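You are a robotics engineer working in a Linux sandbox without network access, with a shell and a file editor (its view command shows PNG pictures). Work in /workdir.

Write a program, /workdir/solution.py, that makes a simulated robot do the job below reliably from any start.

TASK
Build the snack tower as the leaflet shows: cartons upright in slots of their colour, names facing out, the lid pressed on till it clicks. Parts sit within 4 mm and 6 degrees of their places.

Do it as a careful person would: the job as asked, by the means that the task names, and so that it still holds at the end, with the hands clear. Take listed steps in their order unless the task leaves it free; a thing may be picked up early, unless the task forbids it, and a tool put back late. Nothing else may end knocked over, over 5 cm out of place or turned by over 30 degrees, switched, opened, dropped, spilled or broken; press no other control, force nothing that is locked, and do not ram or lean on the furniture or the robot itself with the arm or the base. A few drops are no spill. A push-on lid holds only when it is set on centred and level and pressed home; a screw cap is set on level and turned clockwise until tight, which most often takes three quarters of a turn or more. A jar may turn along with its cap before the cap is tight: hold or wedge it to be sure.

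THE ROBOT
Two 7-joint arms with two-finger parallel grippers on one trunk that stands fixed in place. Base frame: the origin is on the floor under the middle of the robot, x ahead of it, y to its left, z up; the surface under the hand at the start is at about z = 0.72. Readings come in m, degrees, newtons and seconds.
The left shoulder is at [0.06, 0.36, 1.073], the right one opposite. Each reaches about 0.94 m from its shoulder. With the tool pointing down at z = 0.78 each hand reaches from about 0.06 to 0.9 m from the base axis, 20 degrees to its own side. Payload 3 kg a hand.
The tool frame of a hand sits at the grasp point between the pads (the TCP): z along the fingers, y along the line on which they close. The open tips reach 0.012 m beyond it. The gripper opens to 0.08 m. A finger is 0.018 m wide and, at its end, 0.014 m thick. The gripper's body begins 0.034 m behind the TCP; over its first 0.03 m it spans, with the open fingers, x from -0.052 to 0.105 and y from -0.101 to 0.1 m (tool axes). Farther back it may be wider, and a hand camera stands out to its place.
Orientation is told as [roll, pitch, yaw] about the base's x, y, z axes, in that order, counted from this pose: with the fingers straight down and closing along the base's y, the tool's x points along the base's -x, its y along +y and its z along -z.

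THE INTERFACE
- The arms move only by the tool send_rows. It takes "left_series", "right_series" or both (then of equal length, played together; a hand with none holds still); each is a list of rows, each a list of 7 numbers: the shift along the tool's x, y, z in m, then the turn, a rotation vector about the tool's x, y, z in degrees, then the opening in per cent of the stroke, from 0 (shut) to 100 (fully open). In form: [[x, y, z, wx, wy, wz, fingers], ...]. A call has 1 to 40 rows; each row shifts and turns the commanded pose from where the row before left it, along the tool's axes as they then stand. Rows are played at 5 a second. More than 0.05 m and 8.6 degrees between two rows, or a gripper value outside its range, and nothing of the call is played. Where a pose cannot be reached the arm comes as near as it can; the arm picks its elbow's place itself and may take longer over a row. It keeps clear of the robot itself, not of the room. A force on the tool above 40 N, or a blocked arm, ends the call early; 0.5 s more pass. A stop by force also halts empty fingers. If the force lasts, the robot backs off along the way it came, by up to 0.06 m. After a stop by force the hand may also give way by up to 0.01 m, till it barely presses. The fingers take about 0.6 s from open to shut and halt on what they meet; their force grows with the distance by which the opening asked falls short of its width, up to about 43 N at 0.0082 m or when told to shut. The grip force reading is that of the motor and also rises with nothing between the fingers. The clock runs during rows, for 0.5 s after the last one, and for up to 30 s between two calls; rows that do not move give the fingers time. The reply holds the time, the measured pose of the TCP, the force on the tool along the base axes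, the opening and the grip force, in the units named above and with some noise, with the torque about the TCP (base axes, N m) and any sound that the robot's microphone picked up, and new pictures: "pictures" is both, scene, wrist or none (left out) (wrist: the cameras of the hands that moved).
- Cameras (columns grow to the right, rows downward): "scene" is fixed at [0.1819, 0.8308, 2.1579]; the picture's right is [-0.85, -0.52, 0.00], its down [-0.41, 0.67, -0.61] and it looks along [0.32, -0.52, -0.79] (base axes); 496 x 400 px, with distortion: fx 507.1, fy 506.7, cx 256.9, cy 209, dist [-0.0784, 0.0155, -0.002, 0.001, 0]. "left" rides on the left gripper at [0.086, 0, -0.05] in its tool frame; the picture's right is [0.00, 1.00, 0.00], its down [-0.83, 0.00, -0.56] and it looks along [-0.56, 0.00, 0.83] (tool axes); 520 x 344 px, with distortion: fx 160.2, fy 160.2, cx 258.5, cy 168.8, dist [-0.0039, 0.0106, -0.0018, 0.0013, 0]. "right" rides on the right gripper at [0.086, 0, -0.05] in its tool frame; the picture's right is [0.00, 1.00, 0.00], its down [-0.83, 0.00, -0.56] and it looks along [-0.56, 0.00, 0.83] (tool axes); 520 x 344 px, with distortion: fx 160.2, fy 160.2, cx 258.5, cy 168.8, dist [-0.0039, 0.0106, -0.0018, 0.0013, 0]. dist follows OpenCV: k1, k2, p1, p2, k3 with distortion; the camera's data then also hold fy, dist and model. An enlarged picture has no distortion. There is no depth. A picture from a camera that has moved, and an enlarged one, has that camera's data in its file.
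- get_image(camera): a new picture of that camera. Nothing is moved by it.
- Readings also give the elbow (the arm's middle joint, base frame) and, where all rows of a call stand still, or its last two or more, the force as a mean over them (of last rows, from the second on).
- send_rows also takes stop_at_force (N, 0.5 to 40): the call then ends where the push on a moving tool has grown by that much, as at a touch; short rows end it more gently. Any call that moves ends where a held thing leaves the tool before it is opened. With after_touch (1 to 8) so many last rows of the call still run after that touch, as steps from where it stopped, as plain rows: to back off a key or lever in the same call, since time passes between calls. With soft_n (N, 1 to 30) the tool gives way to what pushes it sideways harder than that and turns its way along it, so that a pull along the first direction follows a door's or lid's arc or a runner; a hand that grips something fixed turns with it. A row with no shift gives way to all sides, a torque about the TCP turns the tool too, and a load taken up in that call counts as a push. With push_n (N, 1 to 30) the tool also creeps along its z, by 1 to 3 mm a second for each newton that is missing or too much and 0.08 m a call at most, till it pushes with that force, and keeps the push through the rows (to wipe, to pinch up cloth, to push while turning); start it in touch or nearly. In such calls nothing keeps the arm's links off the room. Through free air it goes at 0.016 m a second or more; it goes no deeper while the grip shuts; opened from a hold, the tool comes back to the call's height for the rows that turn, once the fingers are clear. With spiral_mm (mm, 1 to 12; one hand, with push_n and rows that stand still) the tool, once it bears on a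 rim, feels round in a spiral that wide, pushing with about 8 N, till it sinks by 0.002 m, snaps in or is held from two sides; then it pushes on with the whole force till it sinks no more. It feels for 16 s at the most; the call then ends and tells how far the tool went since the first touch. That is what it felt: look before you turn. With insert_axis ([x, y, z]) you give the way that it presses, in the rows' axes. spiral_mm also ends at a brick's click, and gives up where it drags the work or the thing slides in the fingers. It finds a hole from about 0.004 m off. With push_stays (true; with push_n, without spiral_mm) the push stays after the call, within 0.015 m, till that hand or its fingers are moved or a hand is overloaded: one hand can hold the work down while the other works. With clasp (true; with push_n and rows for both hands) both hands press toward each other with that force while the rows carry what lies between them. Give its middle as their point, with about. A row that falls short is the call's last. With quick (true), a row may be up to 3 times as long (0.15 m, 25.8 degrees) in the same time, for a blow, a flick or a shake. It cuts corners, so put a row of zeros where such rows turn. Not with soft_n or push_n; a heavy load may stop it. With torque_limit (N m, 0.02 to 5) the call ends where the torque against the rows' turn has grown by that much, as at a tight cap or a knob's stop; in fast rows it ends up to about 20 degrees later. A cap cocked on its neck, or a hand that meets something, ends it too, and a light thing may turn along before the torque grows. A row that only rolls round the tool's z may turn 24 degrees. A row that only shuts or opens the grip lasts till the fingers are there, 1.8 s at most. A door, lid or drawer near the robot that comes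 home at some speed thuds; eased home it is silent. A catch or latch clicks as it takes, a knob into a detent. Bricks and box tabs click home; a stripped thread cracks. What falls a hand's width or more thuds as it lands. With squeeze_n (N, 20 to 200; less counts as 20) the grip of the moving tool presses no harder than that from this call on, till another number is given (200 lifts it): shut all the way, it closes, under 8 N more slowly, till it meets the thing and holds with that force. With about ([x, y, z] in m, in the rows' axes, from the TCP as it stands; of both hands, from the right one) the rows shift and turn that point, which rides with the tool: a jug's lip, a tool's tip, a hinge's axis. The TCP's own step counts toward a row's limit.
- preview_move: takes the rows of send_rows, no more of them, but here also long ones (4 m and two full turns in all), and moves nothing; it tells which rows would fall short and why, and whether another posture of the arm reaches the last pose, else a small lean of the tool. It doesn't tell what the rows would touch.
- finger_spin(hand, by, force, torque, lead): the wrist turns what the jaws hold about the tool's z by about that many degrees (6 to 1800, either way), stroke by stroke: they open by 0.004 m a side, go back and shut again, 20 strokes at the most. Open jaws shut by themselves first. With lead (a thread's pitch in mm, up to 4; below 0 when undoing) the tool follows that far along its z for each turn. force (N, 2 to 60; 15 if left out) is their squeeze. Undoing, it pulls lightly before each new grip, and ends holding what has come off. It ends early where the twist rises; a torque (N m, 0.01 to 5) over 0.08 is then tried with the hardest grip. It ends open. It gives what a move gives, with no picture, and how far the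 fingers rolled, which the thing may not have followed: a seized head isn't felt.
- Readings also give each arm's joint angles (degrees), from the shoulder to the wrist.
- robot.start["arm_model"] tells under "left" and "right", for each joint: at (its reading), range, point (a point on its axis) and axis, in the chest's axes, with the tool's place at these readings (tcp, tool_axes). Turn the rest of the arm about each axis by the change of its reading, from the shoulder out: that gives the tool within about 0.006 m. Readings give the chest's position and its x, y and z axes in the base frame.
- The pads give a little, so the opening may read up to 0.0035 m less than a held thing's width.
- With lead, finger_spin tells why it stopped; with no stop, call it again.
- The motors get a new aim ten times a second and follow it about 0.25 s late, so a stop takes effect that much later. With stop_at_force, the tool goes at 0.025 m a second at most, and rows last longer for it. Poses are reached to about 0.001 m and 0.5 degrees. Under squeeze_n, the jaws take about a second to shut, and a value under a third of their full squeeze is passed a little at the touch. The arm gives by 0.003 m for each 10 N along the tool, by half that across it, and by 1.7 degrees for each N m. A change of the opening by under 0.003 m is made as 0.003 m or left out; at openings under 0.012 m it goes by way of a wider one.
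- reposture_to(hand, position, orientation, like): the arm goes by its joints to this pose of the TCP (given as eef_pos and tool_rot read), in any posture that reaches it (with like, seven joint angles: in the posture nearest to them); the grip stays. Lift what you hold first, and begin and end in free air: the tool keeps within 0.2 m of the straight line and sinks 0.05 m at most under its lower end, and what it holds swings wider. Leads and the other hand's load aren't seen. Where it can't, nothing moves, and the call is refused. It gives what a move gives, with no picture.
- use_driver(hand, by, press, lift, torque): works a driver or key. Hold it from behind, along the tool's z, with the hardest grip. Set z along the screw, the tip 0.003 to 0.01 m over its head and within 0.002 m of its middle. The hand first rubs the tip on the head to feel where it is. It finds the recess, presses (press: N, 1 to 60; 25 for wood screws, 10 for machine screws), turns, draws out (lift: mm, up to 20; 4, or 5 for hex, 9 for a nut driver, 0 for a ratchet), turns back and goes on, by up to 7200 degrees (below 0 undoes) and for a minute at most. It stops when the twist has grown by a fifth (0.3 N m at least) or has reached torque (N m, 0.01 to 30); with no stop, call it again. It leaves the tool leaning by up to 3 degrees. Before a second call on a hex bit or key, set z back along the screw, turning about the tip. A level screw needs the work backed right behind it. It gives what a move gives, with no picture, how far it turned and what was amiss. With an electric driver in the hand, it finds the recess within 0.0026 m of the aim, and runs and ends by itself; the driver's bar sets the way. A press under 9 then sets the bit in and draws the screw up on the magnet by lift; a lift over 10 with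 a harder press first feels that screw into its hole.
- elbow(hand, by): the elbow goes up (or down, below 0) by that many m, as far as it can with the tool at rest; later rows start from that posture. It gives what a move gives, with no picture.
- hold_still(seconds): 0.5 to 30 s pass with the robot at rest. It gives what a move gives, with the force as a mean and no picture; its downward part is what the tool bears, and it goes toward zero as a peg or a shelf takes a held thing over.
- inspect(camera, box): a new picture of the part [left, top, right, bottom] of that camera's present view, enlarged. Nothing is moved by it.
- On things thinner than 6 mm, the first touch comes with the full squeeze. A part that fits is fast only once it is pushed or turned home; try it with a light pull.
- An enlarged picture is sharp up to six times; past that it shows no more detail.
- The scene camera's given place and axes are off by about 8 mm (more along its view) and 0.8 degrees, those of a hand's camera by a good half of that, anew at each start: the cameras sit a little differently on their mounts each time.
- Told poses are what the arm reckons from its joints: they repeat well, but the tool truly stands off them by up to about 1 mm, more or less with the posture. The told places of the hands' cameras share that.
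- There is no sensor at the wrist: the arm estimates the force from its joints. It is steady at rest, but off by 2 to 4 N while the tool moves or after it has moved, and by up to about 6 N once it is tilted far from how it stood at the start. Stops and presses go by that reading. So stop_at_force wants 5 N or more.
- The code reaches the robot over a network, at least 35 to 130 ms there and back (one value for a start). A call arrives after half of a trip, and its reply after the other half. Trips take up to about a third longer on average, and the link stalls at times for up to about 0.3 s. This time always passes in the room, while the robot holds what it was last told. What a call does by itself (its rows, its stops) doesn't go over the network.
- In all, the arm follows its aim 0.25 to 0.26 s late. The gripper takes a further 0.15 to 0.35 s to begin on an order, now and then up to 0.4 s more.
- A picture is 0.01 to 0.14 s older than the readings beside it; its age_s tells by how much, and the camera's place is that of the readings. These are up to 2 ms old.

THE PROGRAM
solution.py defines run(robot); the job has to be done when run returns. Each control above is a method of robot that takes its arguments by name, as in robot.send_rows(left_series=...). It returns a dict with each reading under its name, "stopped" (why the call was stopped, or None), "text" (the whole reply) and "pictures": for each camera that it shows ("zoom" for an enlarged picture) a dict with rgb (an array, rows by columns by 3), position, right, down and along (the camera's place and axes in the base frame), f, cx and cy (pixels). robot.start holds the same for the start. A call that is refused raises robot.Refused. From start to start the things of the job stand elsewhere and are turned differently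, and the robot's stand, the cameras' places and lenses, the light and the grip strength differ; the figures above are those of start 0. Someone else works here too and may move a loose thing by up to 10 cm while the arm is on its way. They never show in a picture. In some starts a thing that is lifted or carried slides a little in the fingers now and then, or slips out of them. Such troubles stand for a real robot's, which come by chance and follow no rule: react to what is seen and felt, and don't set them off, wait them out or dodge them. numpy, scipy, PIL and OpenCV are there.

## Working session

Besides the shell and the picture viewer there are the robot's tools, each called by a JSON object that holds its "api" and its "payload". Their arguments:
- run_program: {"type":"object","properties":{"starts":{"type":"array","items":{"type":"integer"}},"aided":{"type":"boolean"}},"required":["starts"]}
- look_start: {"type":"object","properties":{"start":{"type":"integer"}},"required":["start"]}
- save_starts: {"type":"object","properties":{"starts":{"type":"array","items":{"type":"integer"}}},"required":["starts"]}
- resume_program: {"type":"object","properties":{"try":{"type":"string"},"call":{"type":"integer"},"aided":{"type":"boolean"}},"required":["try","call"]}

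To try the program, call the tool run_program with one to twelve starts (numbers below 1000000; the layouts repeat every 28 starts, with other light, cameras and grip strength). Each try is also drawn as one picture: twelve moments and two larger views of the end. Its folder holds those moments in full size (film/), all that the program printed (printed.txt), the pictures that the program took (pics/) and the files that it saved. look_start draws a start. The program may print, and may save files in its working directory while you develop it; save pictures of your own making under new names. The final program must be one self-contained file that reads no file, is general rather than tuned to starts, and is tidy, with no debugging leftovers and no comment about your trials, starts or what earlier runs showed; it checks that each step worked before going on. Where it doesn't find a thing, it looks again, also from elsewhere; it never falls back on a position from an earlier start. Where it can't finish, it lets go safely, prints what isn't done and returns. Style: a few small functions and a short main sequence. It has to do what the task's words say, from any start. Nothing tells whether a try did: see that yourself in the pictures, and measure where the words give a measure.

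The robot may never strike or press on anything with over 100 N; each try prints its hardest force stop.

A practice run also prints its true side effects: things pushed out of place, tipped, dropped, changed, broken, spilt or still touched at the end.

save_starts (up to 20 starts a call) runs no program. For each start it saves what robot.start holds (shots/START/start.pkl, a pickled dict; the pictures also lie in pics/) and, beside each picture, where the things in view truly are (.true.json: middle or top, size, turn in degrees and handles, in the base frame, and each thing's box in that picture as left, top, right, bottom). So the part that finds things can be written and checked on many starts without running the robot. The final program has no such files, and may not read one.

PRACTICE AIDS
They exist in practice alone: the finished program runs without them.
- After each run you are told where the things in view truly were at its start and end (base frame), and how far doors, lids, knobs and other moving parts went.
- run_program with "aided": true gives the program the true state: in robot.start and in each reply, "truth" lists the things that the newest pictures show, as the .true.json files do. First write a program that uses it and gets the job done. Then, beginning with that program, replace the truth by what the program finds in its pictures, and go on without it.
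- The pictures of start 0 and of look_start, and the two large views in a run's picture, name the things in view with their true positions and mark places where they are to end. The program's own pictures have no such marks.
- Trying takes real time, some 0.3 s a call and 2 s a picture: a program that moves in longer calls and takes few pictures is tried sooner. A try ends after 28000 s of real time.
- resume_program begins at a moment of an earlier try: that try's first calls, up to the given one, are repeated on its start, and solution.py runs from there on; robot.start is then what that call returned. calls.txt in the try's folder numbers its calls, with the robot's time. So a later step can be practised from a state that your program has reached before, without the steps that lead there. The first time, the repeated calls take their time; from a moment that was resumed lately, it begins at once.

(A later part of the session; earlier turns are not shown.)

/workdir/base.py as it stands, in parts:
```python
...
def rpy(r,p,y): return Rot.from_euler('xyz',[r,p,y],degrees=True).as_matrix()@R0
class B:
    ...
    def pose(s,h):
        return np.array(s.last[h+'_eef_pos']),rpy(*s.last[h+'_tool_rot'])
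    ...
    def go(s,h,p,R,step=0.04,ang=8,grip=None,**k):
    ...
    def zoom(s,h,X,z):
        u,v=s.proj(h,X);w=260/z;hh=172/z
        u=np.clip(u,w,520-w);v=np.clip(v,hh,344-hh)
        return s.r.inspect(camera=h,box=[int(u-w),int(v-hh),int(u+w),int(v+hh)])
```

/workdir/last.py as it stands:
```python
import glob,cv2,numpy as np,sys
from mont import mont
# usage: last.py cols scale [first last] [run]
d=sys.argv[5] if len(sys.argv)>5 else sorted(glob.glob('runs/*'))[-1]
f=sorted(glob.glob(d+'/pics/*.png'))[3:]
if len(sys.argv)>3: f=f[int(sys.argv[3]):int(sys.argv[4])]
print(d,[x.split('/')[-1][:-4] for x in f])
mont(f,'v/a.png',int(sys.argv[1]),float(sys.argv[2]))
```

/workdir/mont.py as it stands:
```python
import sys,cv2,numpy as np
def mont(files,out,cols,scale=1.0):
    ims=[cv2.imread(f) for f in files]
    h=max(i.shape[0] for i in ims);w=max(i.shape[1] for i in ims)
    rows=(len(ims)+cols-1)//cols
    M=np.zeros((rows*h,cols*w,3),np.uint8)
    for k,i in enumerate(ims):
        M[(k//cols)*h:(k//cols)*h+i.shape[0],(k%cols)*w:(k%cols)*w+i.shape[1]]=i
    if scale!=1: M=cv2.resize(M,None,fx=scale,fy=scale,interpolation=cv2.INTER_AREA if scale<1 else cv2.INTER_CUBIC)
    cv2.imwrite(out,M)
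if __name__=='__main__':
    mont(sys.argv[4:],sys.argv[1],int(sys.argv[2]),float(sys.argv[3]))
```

View /workdir/v/a.png

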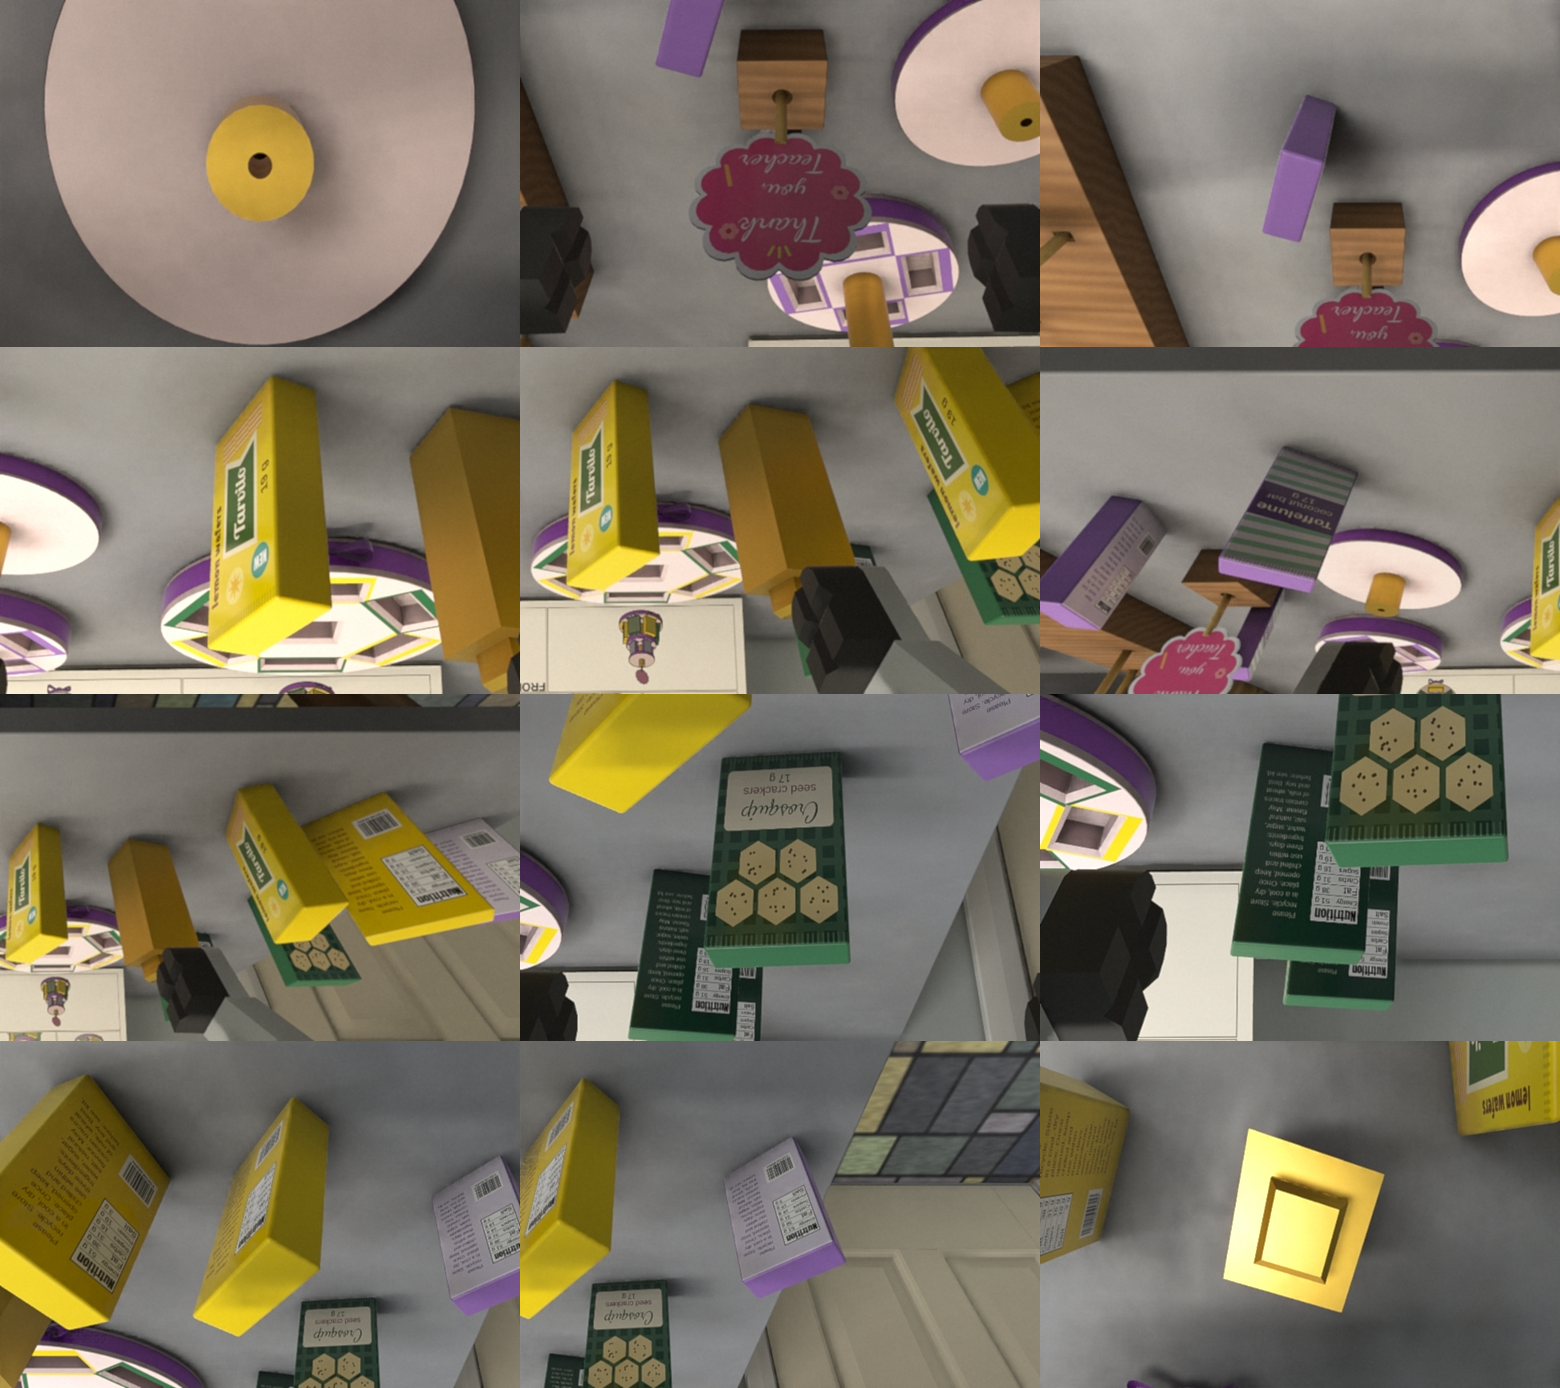

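```bash
cd /workdir; cat >> base.py <<'E'
import pickle
LOG=[]
def keep(b,h,r,tag):
    k='zoom' if 'zoom' in r['pictures'] else h
    LOG.append(dict(tag=tag,hand=h,pic=r['pictures'][k],pos=b.last[h+'_eef_pos'],rot=b.last[h+'_tool_rot'],q=b.last[h+'_joint angles'],truth=r.get('truth'),gap=b.last[h+'_finger_gap']))
def dump(): pickle.dump(LOG,open('log.pkl','wb'))
E
cat base.py > solution.py; cat >> solution.py <<'E'
def run(robot):
    b=B(robot)
    b.go('left',[0.35,0.45,1.1],rpy(0,0,0))
    def look(X,z,tag):
        b.last=robot.hold_still(seconds=0.5)
        keep(b,'right',b.zoom('right',X,z),tag)
    L=(0.796,-0.07,0.742);S=(0.835,-0.293,0.76)
    for p,o in [((0.55,-0.3,1.08),(0,0,0)),((0.75,-0.38,1.08),(0,0,0)),((0.72,-0.1,1.08),(0,0,0)),((0.55,0.1,1.08),(0,0,0))]:
        b.go('right',p,rpy(*o))
        b.last=robot.hold_still(seconds=0.5)
        r=robot.inspect(camera='right',box=[0,0,520,344]);print(r['text']);keep(b,'right',r,'over')
    print(r.keys())
    for p,o in [((0.79,-0.07,0.92),(0,0,0)),((0.76,-0.12,0.92),(0,0,70)),((0.76,-0.04,0.92),(0,0,-70)),((0.72,-0.07,0.88),(0,-15,0)),((0.76,-0.1,0.92),(0,0,95))]:
        b.go('right',p,rpy(*o)); look(L,2.0,'large')
    for p,o in [((0.80,-0.25,0.88),(0,0,80)),((0.83,-0.293,0.88),(0,0,0)),((0.78,-0.28,0.88),(0,-15,0)),((0.80,-0.26,0.88),(0,0,-70))]:
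        b.go('right',p,rpy(*o)); look(S,2.3,'small')
    r=robot.preview_move(right_series=[[0,0,-0.1,0,0,0,100],[0,0,0,0,0,170,100],[0.3,0,0,0,0,170,100]])
    print(r)
    dump()
E
```

```text
(no output)
```

{"api": "run_program", "payload": {"starts": [0]}}

```text
start 0: the program ran to its end; ended at 47 s after 41 calls; force stops 0; side effects: none; picture: runs/005_start0/film.png
truly, at the start (base frame, m): large round tier middle [0.796, -0.07, 0.731], turned -90.0 degrees; yellow wafer carton middle [0.611, -0.099, 0.764], turned -27.0 degrees; green cracker carton middle [0.803, 0.101, 0.764], turned 75.0 degrees; yellow wafer carton middle [0.573, 0.053, 0.764], turned 17.0 degrees; green cracker carton middle [0.697, 0.152, 0.764], turned -85.0 degrees; yellow wafer carton middle [0.58, 0.126, 0.764], turned 138.0 degrees; green cracker carton middle [0.889, 0.108, 0.764], turned 76.0 degrees; gold square column middle [0.624, -0.012, 0.771], turned 75.0 degrees; small round tier middle [0.835, -0.293, 0.762], turned -76.0 degrees; purple sweet carton middle [0.598, 0.221, 0.755], turned 129.0 degrees; purple sweet carton middle [0.614, -0.374, 0.755], turned -19.0 degrees; purple sweet carton middle [0.57, -0.237, 0.755], turned -124.0 degrees; purple sweet carton middle [0.724, -0.35, 0.755], turned 150.0 degrees; pink thank-you topper middle [0.676, -0.345, 0.78], turned -90.0 degrees; round lid with gold knob middle [0.684, -0.234, 0.738], turned -94.0 degrees; banknote on a skewer middle [0.652, -0.5, 0.849], turned -90.0 degrees
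truly, at the end (base frame, m): large round tier middle [0.796, -0.07, 0.731], turned -90.0 degrees; yellow wafer carton middle [0.611, -0.099, 0.764], turned -27.0 degrees; green cracker carton middle [0.803, 0.101, 0.764], turned 75.0 degrees; yellow wafer carton middle [0.573, 0.053, 0.764], turned 17.0 degrees; green cracker carton middle [0.697, 0.152, 0.764], turned -85.0 degrees; yellow wafer carton middle [0.58, 0.126, 0.764], turned 138.0 degrees; green cracker carton middle [0.889, 0.108, 0.764], turned 76.0 degrees; gold square column middle [0.624, -0.012, 0.771], turned 75.0 degrees; small round tier middle [0.835, -0.293, 0.762], turned -76.0 degrees; purple sweet carton middle [0.598, 0.221, 0.755], turned 129.0 degrees; purple sweet carton middle [0.614, -0.374, 0.755], turned -19.0 degrees; purple sweet carton middle [0.57, -0.237, 0.755], turned -124.0 degrees; purple sweet carton middle [0.724, -0.35, 0.755], turned 150.0 degrees; pink thank-you topper middle [0.676, -0.345, 0.78], turned -90.0 degrees; round lid with gold knob middle [0.684, -0.234, 0.738], turned -94.0 degrees; banknote on a skewer middle [0.772, -0.5, 0.849], turned -90.0 degrees
left t 2.2 err [ 0.1 -0.1 -0.9] 0.22 None [-5.0, -47.9, -10.5, 155.3, -7.9, 72.2, -9.7] [0.4, -0.1, 2.3] 0.08 0.1
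right t 3.3 err [-0.9 -0.8  0.1] 0.14 None [4.1, -9.8, 2.7, 128.4, 0.6, 61.3, 6.4] [0.5, 0.2, 0.2] 0.08 0.0
1.02 times; it has an f, cx and cy of its own
right t 6.2 err [0.7 0.8 1.4] 0.17 None [-0.8, 25.9, -1.0, 81.1, 0.5, 73.2, -1.9] [0.0, 1.1, 1.2] 0.08 0.1
1.02 times; it has an f, cx and cy of its own
right t 9.5 err [ 0.5 -0.4  0.3] 0.1 None [17.6, 30.1, 5.4, 74.7, -2.9, 75.4, 23.0] [1.4, -0.2, 0.6] 0.08 0.0
1.02 times; it has an f, cx and cy of its own
right t 12.6 err [ 0.3 -1.1 -0.2] 0.22 None [33.3, 22.2, 11.9, 87.4, -4.9, 70.9, 46.1] [2.5, 1.1, 1.3] 0.08 0.0
1.02 times; it has an f, cx and cy of its own
dict_keys(['stopped', 'text', '1.02 times; it has an f, cx and cy of its own', 'pictures'])
right t 16.1 err [0.4 0.5 0.5] 0.17 None [18.7, 56.5, 5.5, 53.2, -4.7, 70.5, 23.2] [-0.2, 0.0, 0.8] 0.08 0.1
right t 19.6 err [0.1 0.7 0.4] 0.37 None [6.8, 44.7, 16.9, 76.1, -13.5, 61.0, -44.7] [2.5, 0.2, -0.2] 0.08 0.1
right t 24.9 err [ 0.1 -0.5  0.9] 0.22 None [28.4, 51.1, -6.3, 63.1, 5.6, 66.1, 92.3] [0.6, 0.6, 1.5] 0.08 0.0
right t 28.6 err [0.3 0.1 0. ] 0.16 None [23.5, 37.5, 0.8, 97.4, -12.7, 32.1, 34.3] [-0.2, 1.1, 0.7] 0.08 0.1
right t 33.0 err [-0.1  0.5  0.9] 0.33 None [4.4, 47.7, 23.4, 72.5, -18.9, 63.7, -65.8] [-1.1, 0.1, 0.0] 0.08 0.0
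right t 35.7 err [ 0.3  0.6 -0.2] 0.3 None [-4.4, 50.2, 18.5, 73.3, -16.1, 59.0, -63.9] [-0.4, 1.5, 1.1] 0.08 0.0
right t 39.6 err [-0.4 -0.5  0. ] 0.25 None [2.5, 54.5, 4.0, 62.9, -3.6, 62.5, 6.4] [0.1, 1.8, -0.4] 0.08 0.1
right t 41.9 err [0.8 0.5 0.2] 0.41 None [2.7, 37.8, 4.2, 97.4, -8.6, 30.2, 12.8] [0.9, 1.9, 1.4] 0.08 0.1
right t 45.4 err [-0.7  0.7  0.4] 0.14 None [13.0, 48.2, -7.4, 74.3, 6.6, 57.9, 74.5] [1.5, -0.3, 0.4] 0.08 0.1
{'stopped': None, 'text': 'right hand would fall short: row 2, 3 (row 2: joint 7 at its end (1 is at the shoulder); short by 0.0 m and 103.0 degrees; no clear posture reaches the last pose from here)', 'right hand would fall short': 'row 2, 3 (row 2: joint 7 at its end (1 is at the shoulder); short by 0.0 m and 103.0 degrees; no clear posture reaches the last pose from here)', 'pictures': {}}
```

```bash
cd /workdir; python3 last.py 4 0.9; ls runs/005*
```

```text
runs/005_start0 ['004_zoom', '008_zoom', '011_zoom', '015_zoom', '018_zoom', '022_zoom', '026_zoom', '029_zoom', '033_zoom', '036_zoom', '040_zoom', '043_zoom', '047_zoom']
calls.txt
film
film.png
log.pkl
pics
printed.txt
solution.py
```

View /workdir/v/a.png

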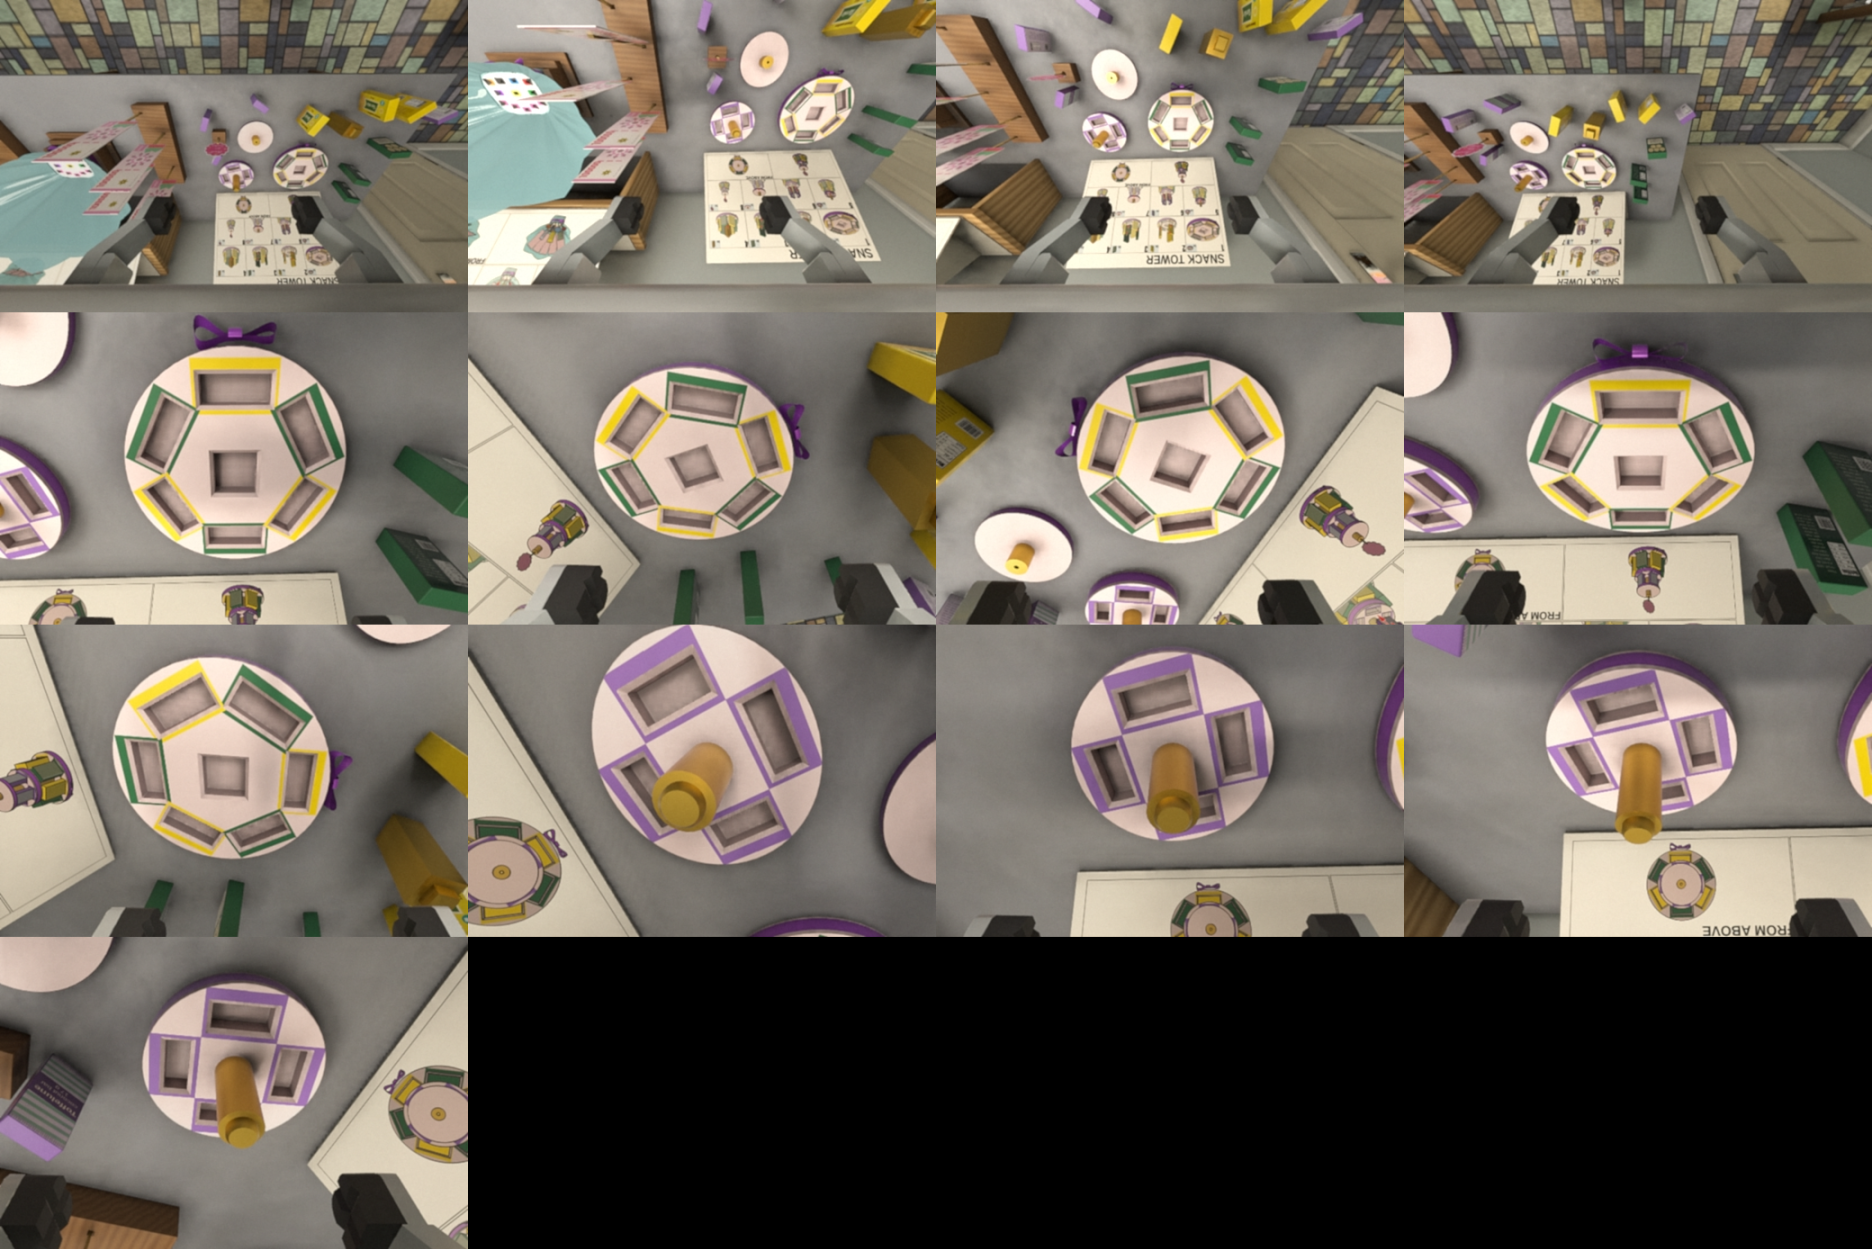

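```bash
cd /workdir; cat > rect.py <<'E'
import pickle,cv2,numpy as np
def proj(pic,X):
    d=X-pic['position'];z=d@pic['along']
    return np.stack([pic['cx']+pic['f']*(d@pic['right'])/z,pic['cy']+pic['f']*(d@pic['down'])/z],-1)
def rect(pic,c,z,half,res,yaw=0):
    g=np.arange(-half,half+1e-9,res);U,V=np.meshgrid(g,-g);a=np.radians(yaw)
    X=np.stack([c[0]+U*np.cos(a)-V*np.sin(a),c[1]+U*np.sin(a)+V*np.cos(a),U*0+z],-1)
    uv=proj(pic,X).astype(np.float32)
    return cv2.remap(pic['rgb'],uv[...,0],uv[...,1],cv2.INTER_CUBIC)[...,::-1].copy()
E
python3 - <<'E'
from rect import *
L=pickle.load(open('runs/005_start0/log.pkl','rb'))
print({k:v for k,v in L[0]['pic'].items() if k!='rgb'},L[0]['pic']['rgb'].shape)
a=rect(L[4]['pic'],(0.796,-0.07),0.742,0.1125,0.00025,-90)
b=rect(L[10]['pic'],(0.835,-0.293),0.742,0.075,0.00025*2/3,-76)
for im,s in((a,40),(b,60)):
    for k in range(-11,12):
        for p in [(450+k*s,450),(450,450+k*s)]:
            cv2.circle(im,p,1,(0,0,255),-1)
cv2.imwrite('v/a.png',np.hstack([a[:900,:900],b[:900,:900]]))
E
```

```text
{'position': array([ 0.463 , -0.3006,  1.1303]), 'right': array([ 3.e-04,  1.e+00, -1.e-03]), 'down': array([8.275e-01, 4.000e-04, 5.615e-01]), 'along': array([ 0.5615, -0.001 , -0.8275]), 'f': 162.9, 'cx': 259.8, 'cy': 169.2, 'age_s': 0.09} (347, 520, 3)
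```

View /workdir/v/a.png

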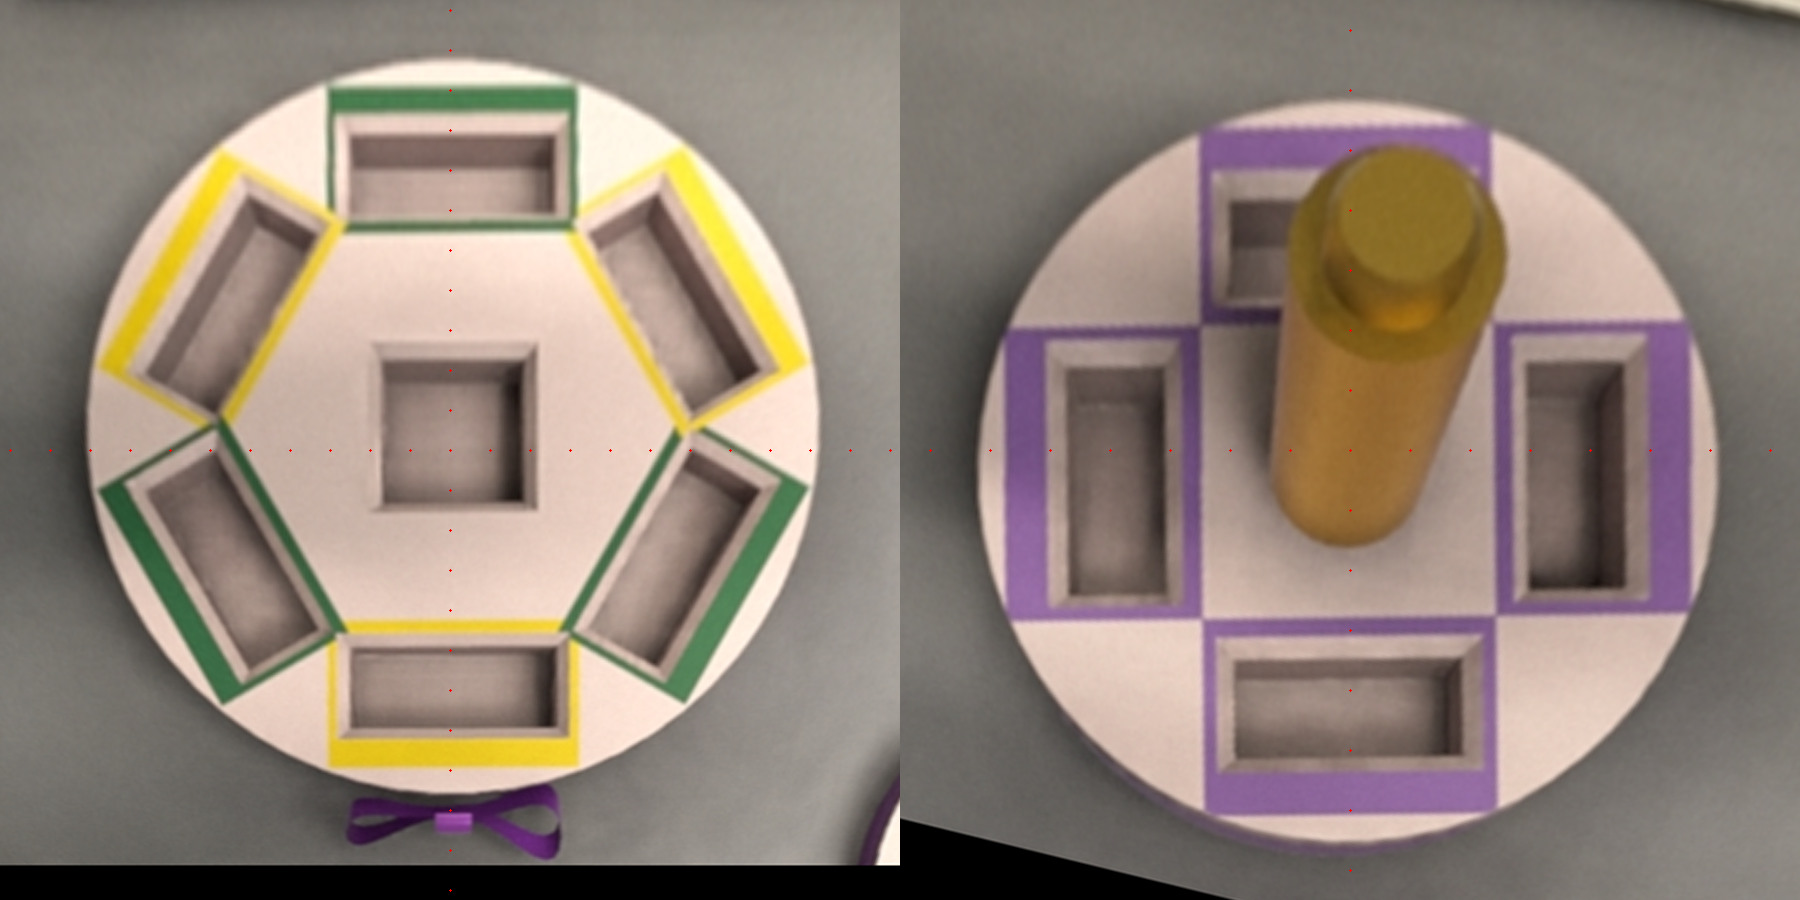

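```bash
cd /workdir; python3 mont.py v/a.png 4 0.9 shots/{1,2,3,4,5,6,7,8,9,10,11,12,13}/pics/000_left.png shots/{5,9,11}/pics/000_right.png; python3 - <<'E'
import pickle
for s in range(14):
    st=pickle.load(open(f'/workdir/shots/{s}/start.pkl','rb'))
    p=st['pictures']['left'];q=st['pictures']['right']
    print(s,p['f'],p['fy'],p['cx'],p['cy'],p['dist'],p['rgb'].shape,q['f'],q['cx'],(p['position']-st['left_eef_pos']).round(4),p['along'])
E
```

```text
0 160.2 160.2 258.5 168.8 [-0.0039  0.0106 -0.0018  0.0013  0.    ] (344, 520, 3) 160.2 258.5 [-0.0847 -0.0003  0.0516] [ 5.609e-01 -5.000e-04 -8.279e-01]
1 160.2 160.2 258.5 168.8 [-0.0039  0.0106 -0.0018  0.0013  0.    ] (344, 520, 3) 160.2 258.5 [-0.0851 -0.0006  0.0519] [ 5.638e-01 -7.000e-04 -8.260e-01]
2 160.2 160.2 258.5 168.8 [-0.0039  0.0106 -0.0018  0.0013  0.    ] (344, 520, 3) 160.2 258.5 [-0.0852 -0.0004  0.0523] [ 0.5625  0.0009 -0.8268]
3 160.2 160.2 258.5 168.8 [-0.0039  0.0106 -0.0018  0.0013  0.    ] (344, 520, 3) 160.2 258.5 [-0.0852 -0.0004  0.0523] [ 5.617e-01  7.000e-04 -8.273e-01]
4 160.2 160.2 258.5 168.8 [-0.0039  0.0106 -0.0018  0.0013  0.    ] (344, 520, 3) 160.2 258.5 [-0.0841 -0.0007  0.0504] [ 5.611e-01  5.000e-04 -8.278e-01]
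5 160.2 160.2 258.5 168.8 [-0.0039  0.0106 -0.0018  0.0013  0.    ] (344, 520, 3) 160.2 258.5 [-0.0851 -0.0004  0.0522] [ 0.5625  0.0017 -0.8268]
6 160.2 160.2 258.5 168.8 [-0.0039  0.0106 -0.0018  0.0013  0.    ] (344, 520, 3) 160.2 258.5 [-0.085  -0.0007  0.0523] [ 5.619e-01 -8.000e-04 -8.272e-01]
7 160.2 160.2 258.5 168.8 [-0.0039  0.0106 -0.0018  0.0013  0.    ] (344, 520, 3) 160.2 258.5 [-0.0849 -0.0005  0.0521] [ 0.563  -0.0009 -0.8265]
8 160.2 160.2 258.5 168.8 [-0.0039  0.0106 -0.0018  0.0013  0.    ] (344, 520, 3) 160.2 258.5 [-0.0848 -0.0004  0.0526] [ 5.637e-01  5.000e-04 -8.260e-01]
9 160.2 160.2 258.5 168.8 [-0.0039  0.0106 -0.0018  0.0013  0.    ] (344, 520, 3) 160.2 258.5 [-0.085  -0.0005  0.0528] [ 0.5604  0.0013 -0.8282]
10 160.2 160.2 258.5 168.8 [-0.0039  0.0106 -0.0018  0.0013  0.    ] (344, 520, 3) 160.2 258.5 [-0.0845 -0.0005  0.0517] [ 0.5624  0.0009 -0.8268]
11 160.2 160.2 258.5 168.8 [-0.0039  0.0106 -0.0018  0.0013  0.    ] (344, 520, 3) 160.2 258.5 [-0.0852 -0.0006  0.0522] [ 5.635e-01  3.000e-04 -8.262e-01]
12 160.2 160.2 258.5 168.8 [-0.0039  0.0106 -0.0018  0.0013  0.    ] (344, 520, 3) 160.2 258.5 [-0.0851 -0.0009  0.0523] [ 0.5633  0.0074 -0.8262]
13 160.2 160.2 258.5 168.8 [-0.0039  0.0106 -0.0018  0.0013  0.    ] (344, 520, 3) 160.2 258.5 [-0.0852 -0.0006  0.0523] [ 5.612e-01  7.000e-04 -8.277e-01]
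```

View /workdir/v/a.png

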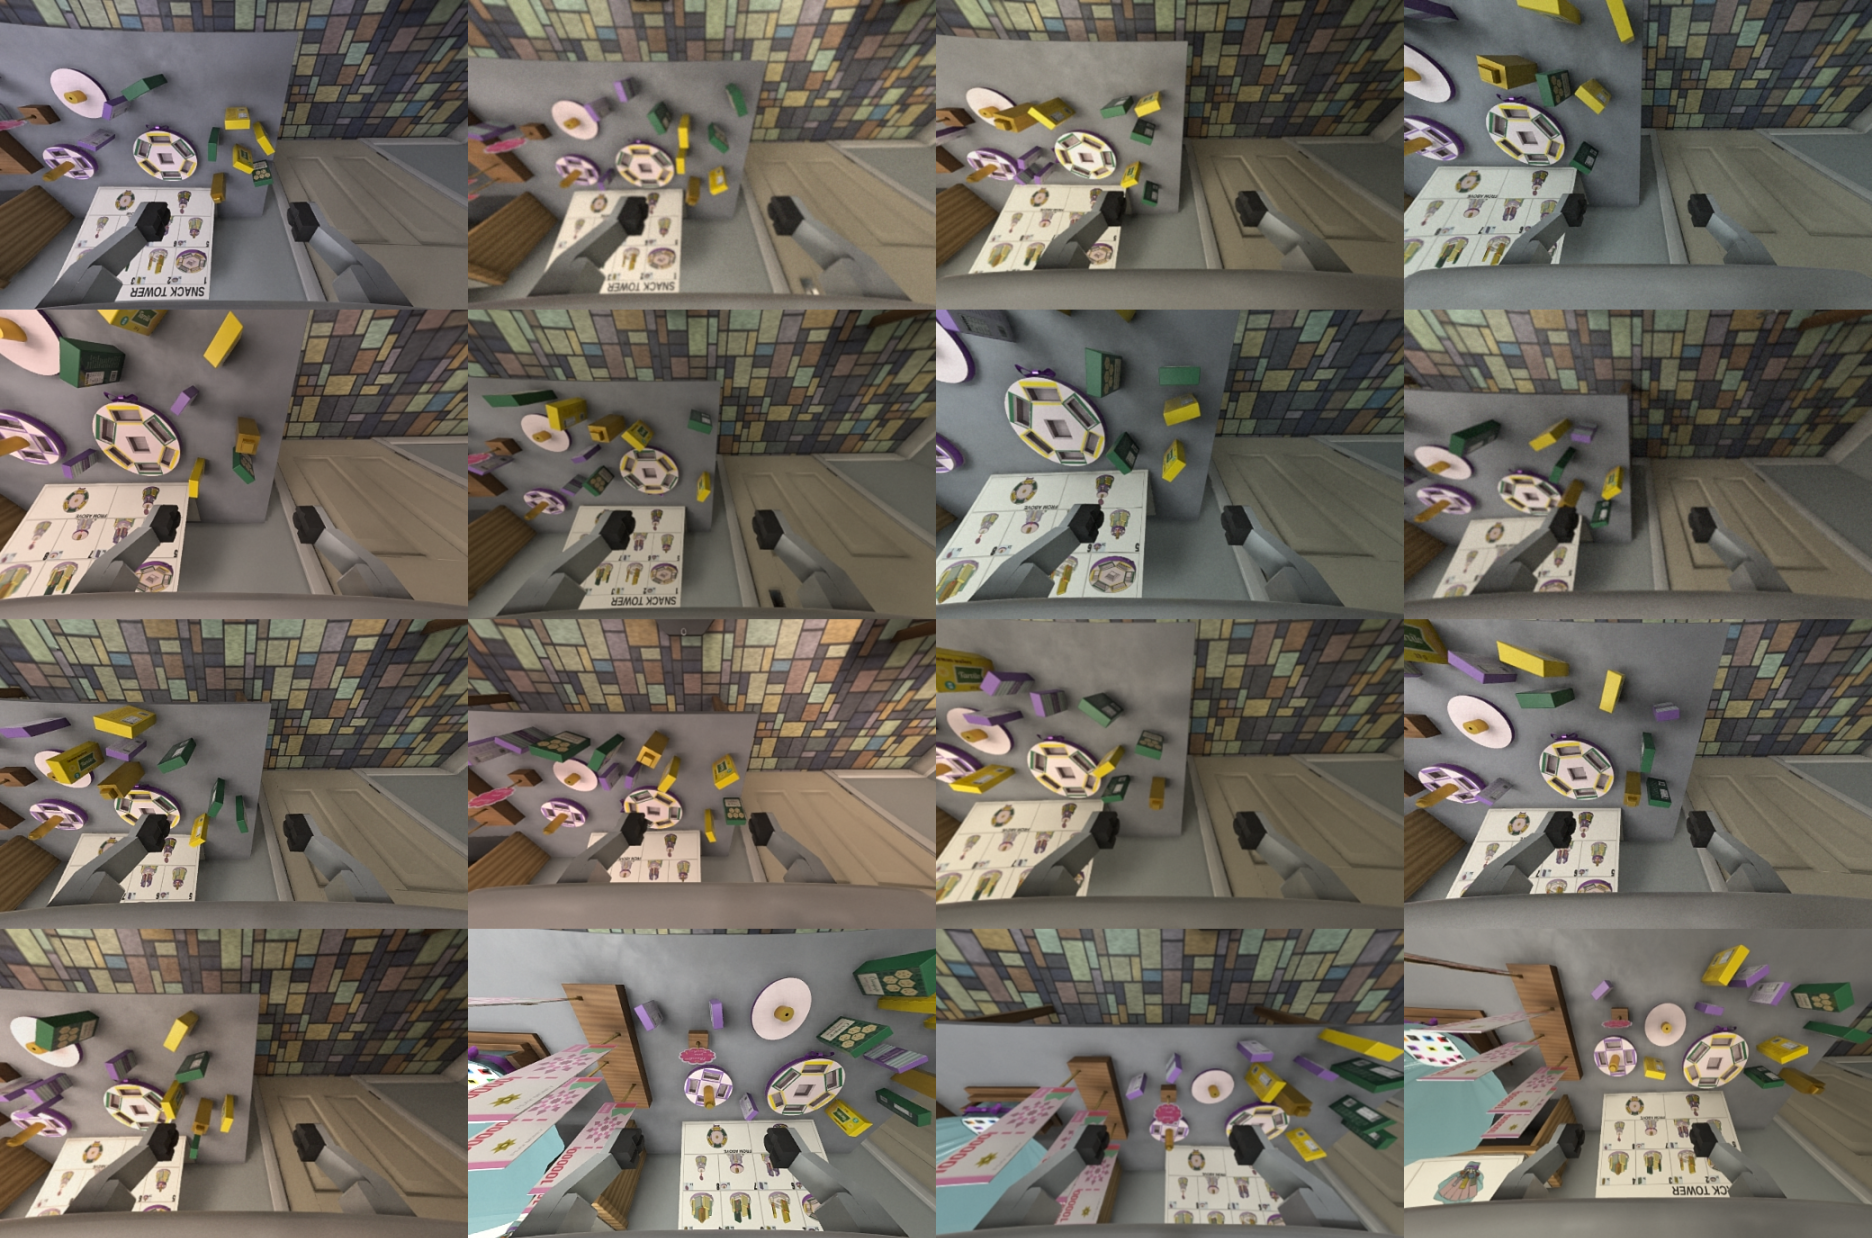

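```bash
cd /workdir; cat base.py > solution.py; cat >> solution.py <<'E'
def run(robot):
    b=B(robot); h='right'
    b.go('left',[0.35,0.45,1.1],rpy(0,0,0))
    def fine(p,R,n=2):
        b.go(h,p,R)
        for i in range(n): b.go(h,p,R)
    def pic(X,z,tag):
        r=b.zoom(h,X,z);keep(b,h,r,tag)
    def tr(name):
        r=robot.send_rows(right_series=[[0,0,0,0,0,0,b.grip[h]]],pictures='both');b.last=r
        t=[t for t in r['truth'] if name in t['name']]
        print('   ',[(x['name'][:6],x['centre'],x['yaw'],x['tilt'],x['foot_top_z']) for x in t]);return t
    def pick(p,yaw,op,sq=20,up=0.98):
        R=rpy(0,0,yaw)
        b.go(h,[p[0],p[1],up],R,grip=op/0.0008); fine([p[0],p[1],p[2]+0.03],R,1); b.go(h,p,R,step=0.01);b.go(h,p,R)
        b.go(h,p,R,grip=0,squeeze_n=sq)
        b.go(h,[p[0],p[1],up],R,step=0.02)
    def put(p,yaw,op,hov,f=8,up=0.98,tag=''):
        R=rpy(0,0,yaw)
        b.go(h,[p[0],p[1],up],R); fine([p[0],p[1],p[2]+hov],R,2)
        pic((p[0],p[1],p[2]-0.04),1.5,tag)
        r=b.go(h,[p[0],p[1],p[2]-0.008],R,step=0.004,stop_at_force=f); print(r['text'].split('chest')[0][-420:])
        q,_=b.pose(h); b.go(h,q,R,grip=op/0.0008); b.go(h,[p[0],p[1],up],R,step=0.02)
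    # tier axis
    a=np.radians(-92);L=np.array([0.708-0.01*np.sin(a),-0.036+0.01*np.cos(a)])
    s=L+0.064*np.array([np.sin(a),-np.cos(a)])
    pick((0.602,0.165,0.797),45,0.035)
    put((s[0],s[1],0.797+0.008),-92,0.028,0.025,tag='carton'); tr('yellow')
    pick((0.561,0.019,0.797),69-90,0.055)
    put((L[0],L[1],0.797+0.008),-2,0.046,0.025,tag='column'); tr('column')
    pick((0.728,-0.294,0.78),20,0.045,up=1.0)
    pic((0.728,-0.294,0.98),1.,'heldsmall')
    b.go(h,[0.6,-0.15,1.1],rpy(0,0,20));b.go(h,[0.6,-0.15,1.1],rpy(60,0,0))
    b.go('left',[0.55,0.15,1.08],rpy(0,0,-90));b.go('left',[0.6,0.12,1.1],rpy(0,-50,-90))
    keep(b,'left',b.zoom('left',(0.6,-0.1,1.08),3),'under')
    b.go('left',[0.55,0.15,1.08],rpy(0,0,-90));b.go('left',[0.35,0.45,1.1],rpy(0,0,0))
    put((L[0],L[1],0.78+0.095),-2,0.04,0.025,up=1.0,tag='small'); tr('small')
    pick((0.578,-0.205,0.749),0,0.045,up=1.02)
    pic((0.578,-0.205,1.02),1.,'heldlid')
    b.go(h,[0.6,-0.15,1.1],rpy(60,0,0))
    b.go('left',[0.55,0.15,1.08],rpy(0,0,-90));b.go('left',[0.6,0.12,1.1],rpy(0,-50,-90))
    keep(b,'left',b.zoom('left',(0.6,-0.12,1.09),3),'under')
    b.go('left',[0.55,0.15,1.08],rpy(0,0,-90));b.go('left',[0.35,0.45,1.1],rpy(0,0,0))
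    put((L[0],L[1],0.749+0.165),0,0.04,0.03,f=32,up=1.02,tag='lid'); tr('lid')
    pick((0.576,-0.346,0.822),90,0.03,up=1.1)
    pic((0.576,-0.346,1.05),2,'heldtopper')
    b.go(h,[0.6,-0.1,1.1],rpy(0,0,180))
    b.go('left',[0.55,0.15,1.08],rpy(0,0,-90));b.go('left',[0.6,0.12,1.07],rpy(0,-50,-90))
    keep(b,'left',b.zoom('left',(0.6,-0.1,1.06),3.5),'topper')
    b.go(h,[0.6,-0.1,1.1],rpy(0,0,90))
    keep(b,'left',b.zoom('left',(0.6,-0.1,1.06),3.5),'topper')
    b.go(h,[0.6,-0.1,1.1],rpy(0,0,0))
    keep(b,'left',b.zoom('left',(0.6,-0.1,1.06),3.5),'topper')
    b.go('left',[0.55,0.15,1.08],rpy(0,0,-90));b.go('left',[0.35,0.45,1.1],rpy(0,0,0))
    put((L[0],L[1],1.005),88,0.03,0.03,f=6,up=1.1,tag='topper'); tr('')
    dump()
E
```

```text
(no output)
```

{"api": "run_program", "payload": {"starts": [4], "aided": true}}

```text
start 4: the program ran to its end; ended at 165 s after 107 calls; force stops 0; side effects: none; picture: runs/006_start4/film.png
truly, at the start (base frame, m): large round tier middle [0.708, -0.036, 0.731], turned -92.0 degrees; yellow wafer carton middle [0.602, 0.165, 0.764], turned 45.0 degrees; green cracker carton middle [0.481, -0.162, 0.764], turned -50.0 degrees; yellow wafer carton middle [0.492, 0.225, 0.764], turned 22.0 degrees; green cracker carton middle [0.587, 0.091, 0.764], turned 175.0 degrees; yellow wafer carton middle [0.478, 0.121, 0.764], turned 83.0 degrees; green cracker carton middle [0.759, 0.113, 0.764], turned 47.0 degrees; gold square column middle [0.561, 0.019, 0.771], turned 69.0 degrees; small round tier middle [0.728, -0.294, 0.762], turned -70.0 degrees; purple sweet carton middle [0.487, -0.087, 0.755], turned 100.0 degrees; purple sweet carton middle [0.669, -0.426, 0.755], turned -13.0 degrees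; purple sweet carton middle [0.48, -0.325, 0.755], turned -119.0 degrees; purple sweet carton middle [0.614, -0.299, 0.755], turned -76.0 degrees; pink thank-you topper middle [0.576, -0.346, 0.78], turned -90.0 degrees; round lid with gold knob middle [0.578, -0.205, 0.738], turned -91.0 degrees; banknote on a skewer middle [0.552, -0.5, 0.849], turned -90.0 degrees
truly, at the end (base frame, m): large round tier middle [0.709, -0.036, 0.731], turned -92.0 degrees; yellow wafer carton middle [0.654, -0.034, 0.77], turned -92.0 degrees; green cracker carton middle [0.481, -0.162, 0.764], turned -50.0 degrees; yellow wafer carton middle [0.492, 0.225, 0.764], turned 22.0 degrees; green cracker carton middle [0.587, 0.091, 0.764], turned 175.0 degrees; yellow wafer carton middle [0.478, 0.121, 0.764], turned 83.0 degrees; green cracker carton middle [0.759, 0.113, 0.764], turned 47.0 degrees; gold square column middle [0.717, -0.036, 0.777], turned 89.0 degrees; small round tier middle [0.718, -0.036, 0.858], turned -91.0 degrees; purple sweet carton middle [0.487, -0.087, 0.755], turned 100.0 degrees; purple sweet carton middle [0.669, -0.426, 0.755], turned -13.0 degrees; purple sweet carton middle [0.48, -0.325, 0.755], turned -119.0 degrees; purple sweet carton middle [0.614, -0.299, 0.755], turned -76.0 degrees; pink thank-you topper middle [0.717, -0.037, 0.96], turned -92.0 degrees; round lid with gold knob middle [0.718, -0.036, 0.912], turned -91.0 degrees; snack tower leaflet middle [0.924, -0.149, 0.853], turned -90.0 degrees
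8 0.0
left t 152.5 err [ 0.2 -0.1  0.1] 0.6 None [-5.1, -48.0, -10.4, 155.3, -7.7, 72.0, -9.6] [0.4, -2.0, -0.1] 0.08 0.1
right t 155.5 err [-0.5  0.  -0.1] 0.14 None [35.1, 36.7, -14.2, 62.1, 8.5, 82.1, -65.6] [-1.6, -0.2, 1.5] 0.0014 16.7
right t 156.5 err [-0.2 -0.2  0.1] 0.32 None [37.1, 37.5, -16.0, 70.7, 10.1, 73.2, -67.0] [0.4, -1.8, 0.6] 0.0014 16.8
right t 157.2 err [ 0.6  0.1 -0.3] 0.25 None [37.1, 37.7, -16.1, 70.3, 10.1, 73.4, -66.4] [-0.3, -1.3, 1.5] 0.0014 17.5
right t 158.0 err [-0.1 -0.3 -0.1] 0.25 None [37.2, 37.4, -16.1, 70.8, 10.1, 73.2, -66.5] [-0.5, -1.7, 0.6] 0.0014 17.4
right t 161.1 err [-0.2  0.5  2.9] 0.47 stopped in row 10 (right hand): the force on the tool changed by as much as was asked; the commanded pose now lies on the row's line, as far along as the tool got [36.8, 38.6, -15.1, 74.0, 10.4, 68.8, -67.3] [-1.0, -0.3, 1.4] 0.0014 16.3
.8, 72.1, -9.7]
left_elbow: [-0.1209, 0.3589, 1.3449]
right_eef_pos: [0.7178, -0.0358, 0.9999]
right_tool_rot: [0.2, -0.3, 88.3]
right_ft_force: [-1.0, -0.3, 1.4]
right_ft_torque: [-0.01, -0.11, -0.05]
right_finger_gap: 0.0014
right_grasp_force: 16.3
right_joint angles: [36.8, 38.6, -15.1, 74.0, 10.4, 68.8, -67.3]
right_elbow: [0.2799, -0.2221, 1.2702]
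right joints allow a turn about the tool's z of: [200.0, -150.0]

right t 162.4 err [0. 0. 0.] 0.28 None [37.1, 38.5, -15.4, 74.2, 10.1, 68.5, -66.6] [0.0, -1.8, 1.3] 0.0304 0.0
right t 164.2 err [-0.2 -0.5 -0.1] 0.28 None [35.4, 36.8, -14.8, 62.0, 8.8, 82.1, -65.5] [-1.3, 0.5, -1.3] 0.0304 0.1
    [('large ', [0.709, -0.036, 0.731], -92.0, 0, [0.72, 0.742]), ('yellow', [0.654, -0.034, 0.77], -92.0, 0, [0.726, 0.814]), ('green ', [0.481, -0.162, 0.764], -50.0, 0, [0.72, 0.808]), ('yellow', [0.492, 0.225, 0.764], 22.0, 0, [0.72, 0.808]), ('green ', [0.587, 0.091, 0.764], 175.0, 0, [0.72, 0.808]), ('yellow', [0.478, 0.121, 0.764], 83.0, 0, [0.72, 0.808]), ('green ', [0.759, 0.113, 0.764], 47.0, 0, [0.72, 0.808]), ('gold s', [0.717, -0.036, 0.777], 89.0, 0, [0.726, 0.829]), ('small ', [0.718, -0.036, 0.858], -91.0, 0, [0.816, 0.901]), ('purple', [0.487, -0.087, 0.755], 100.0, 0, [0.72, 0.79]), ('purple', [0.669, -0.426, 0.755], -13.0, 0, [0.72, 0.79]), ('purple', [0.48, -0.325, 0.755], -119.0, 0, [0.72, 0.79]), ('purple', [0.614, -0.299, 0.755], -76.0, 0, [0.72, 0.79]), ('pink t', [0.717, -0.037, 0.96], -92.0, 1, [0.904, 1.015]), ('round ', [0.718, -0.036, 0.912], -91.0, 0, [0.894, 0.93]), ('snack ', [0.924, -0.149, 0.853], -90.0, 0, [0.72, 0.985])]
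```

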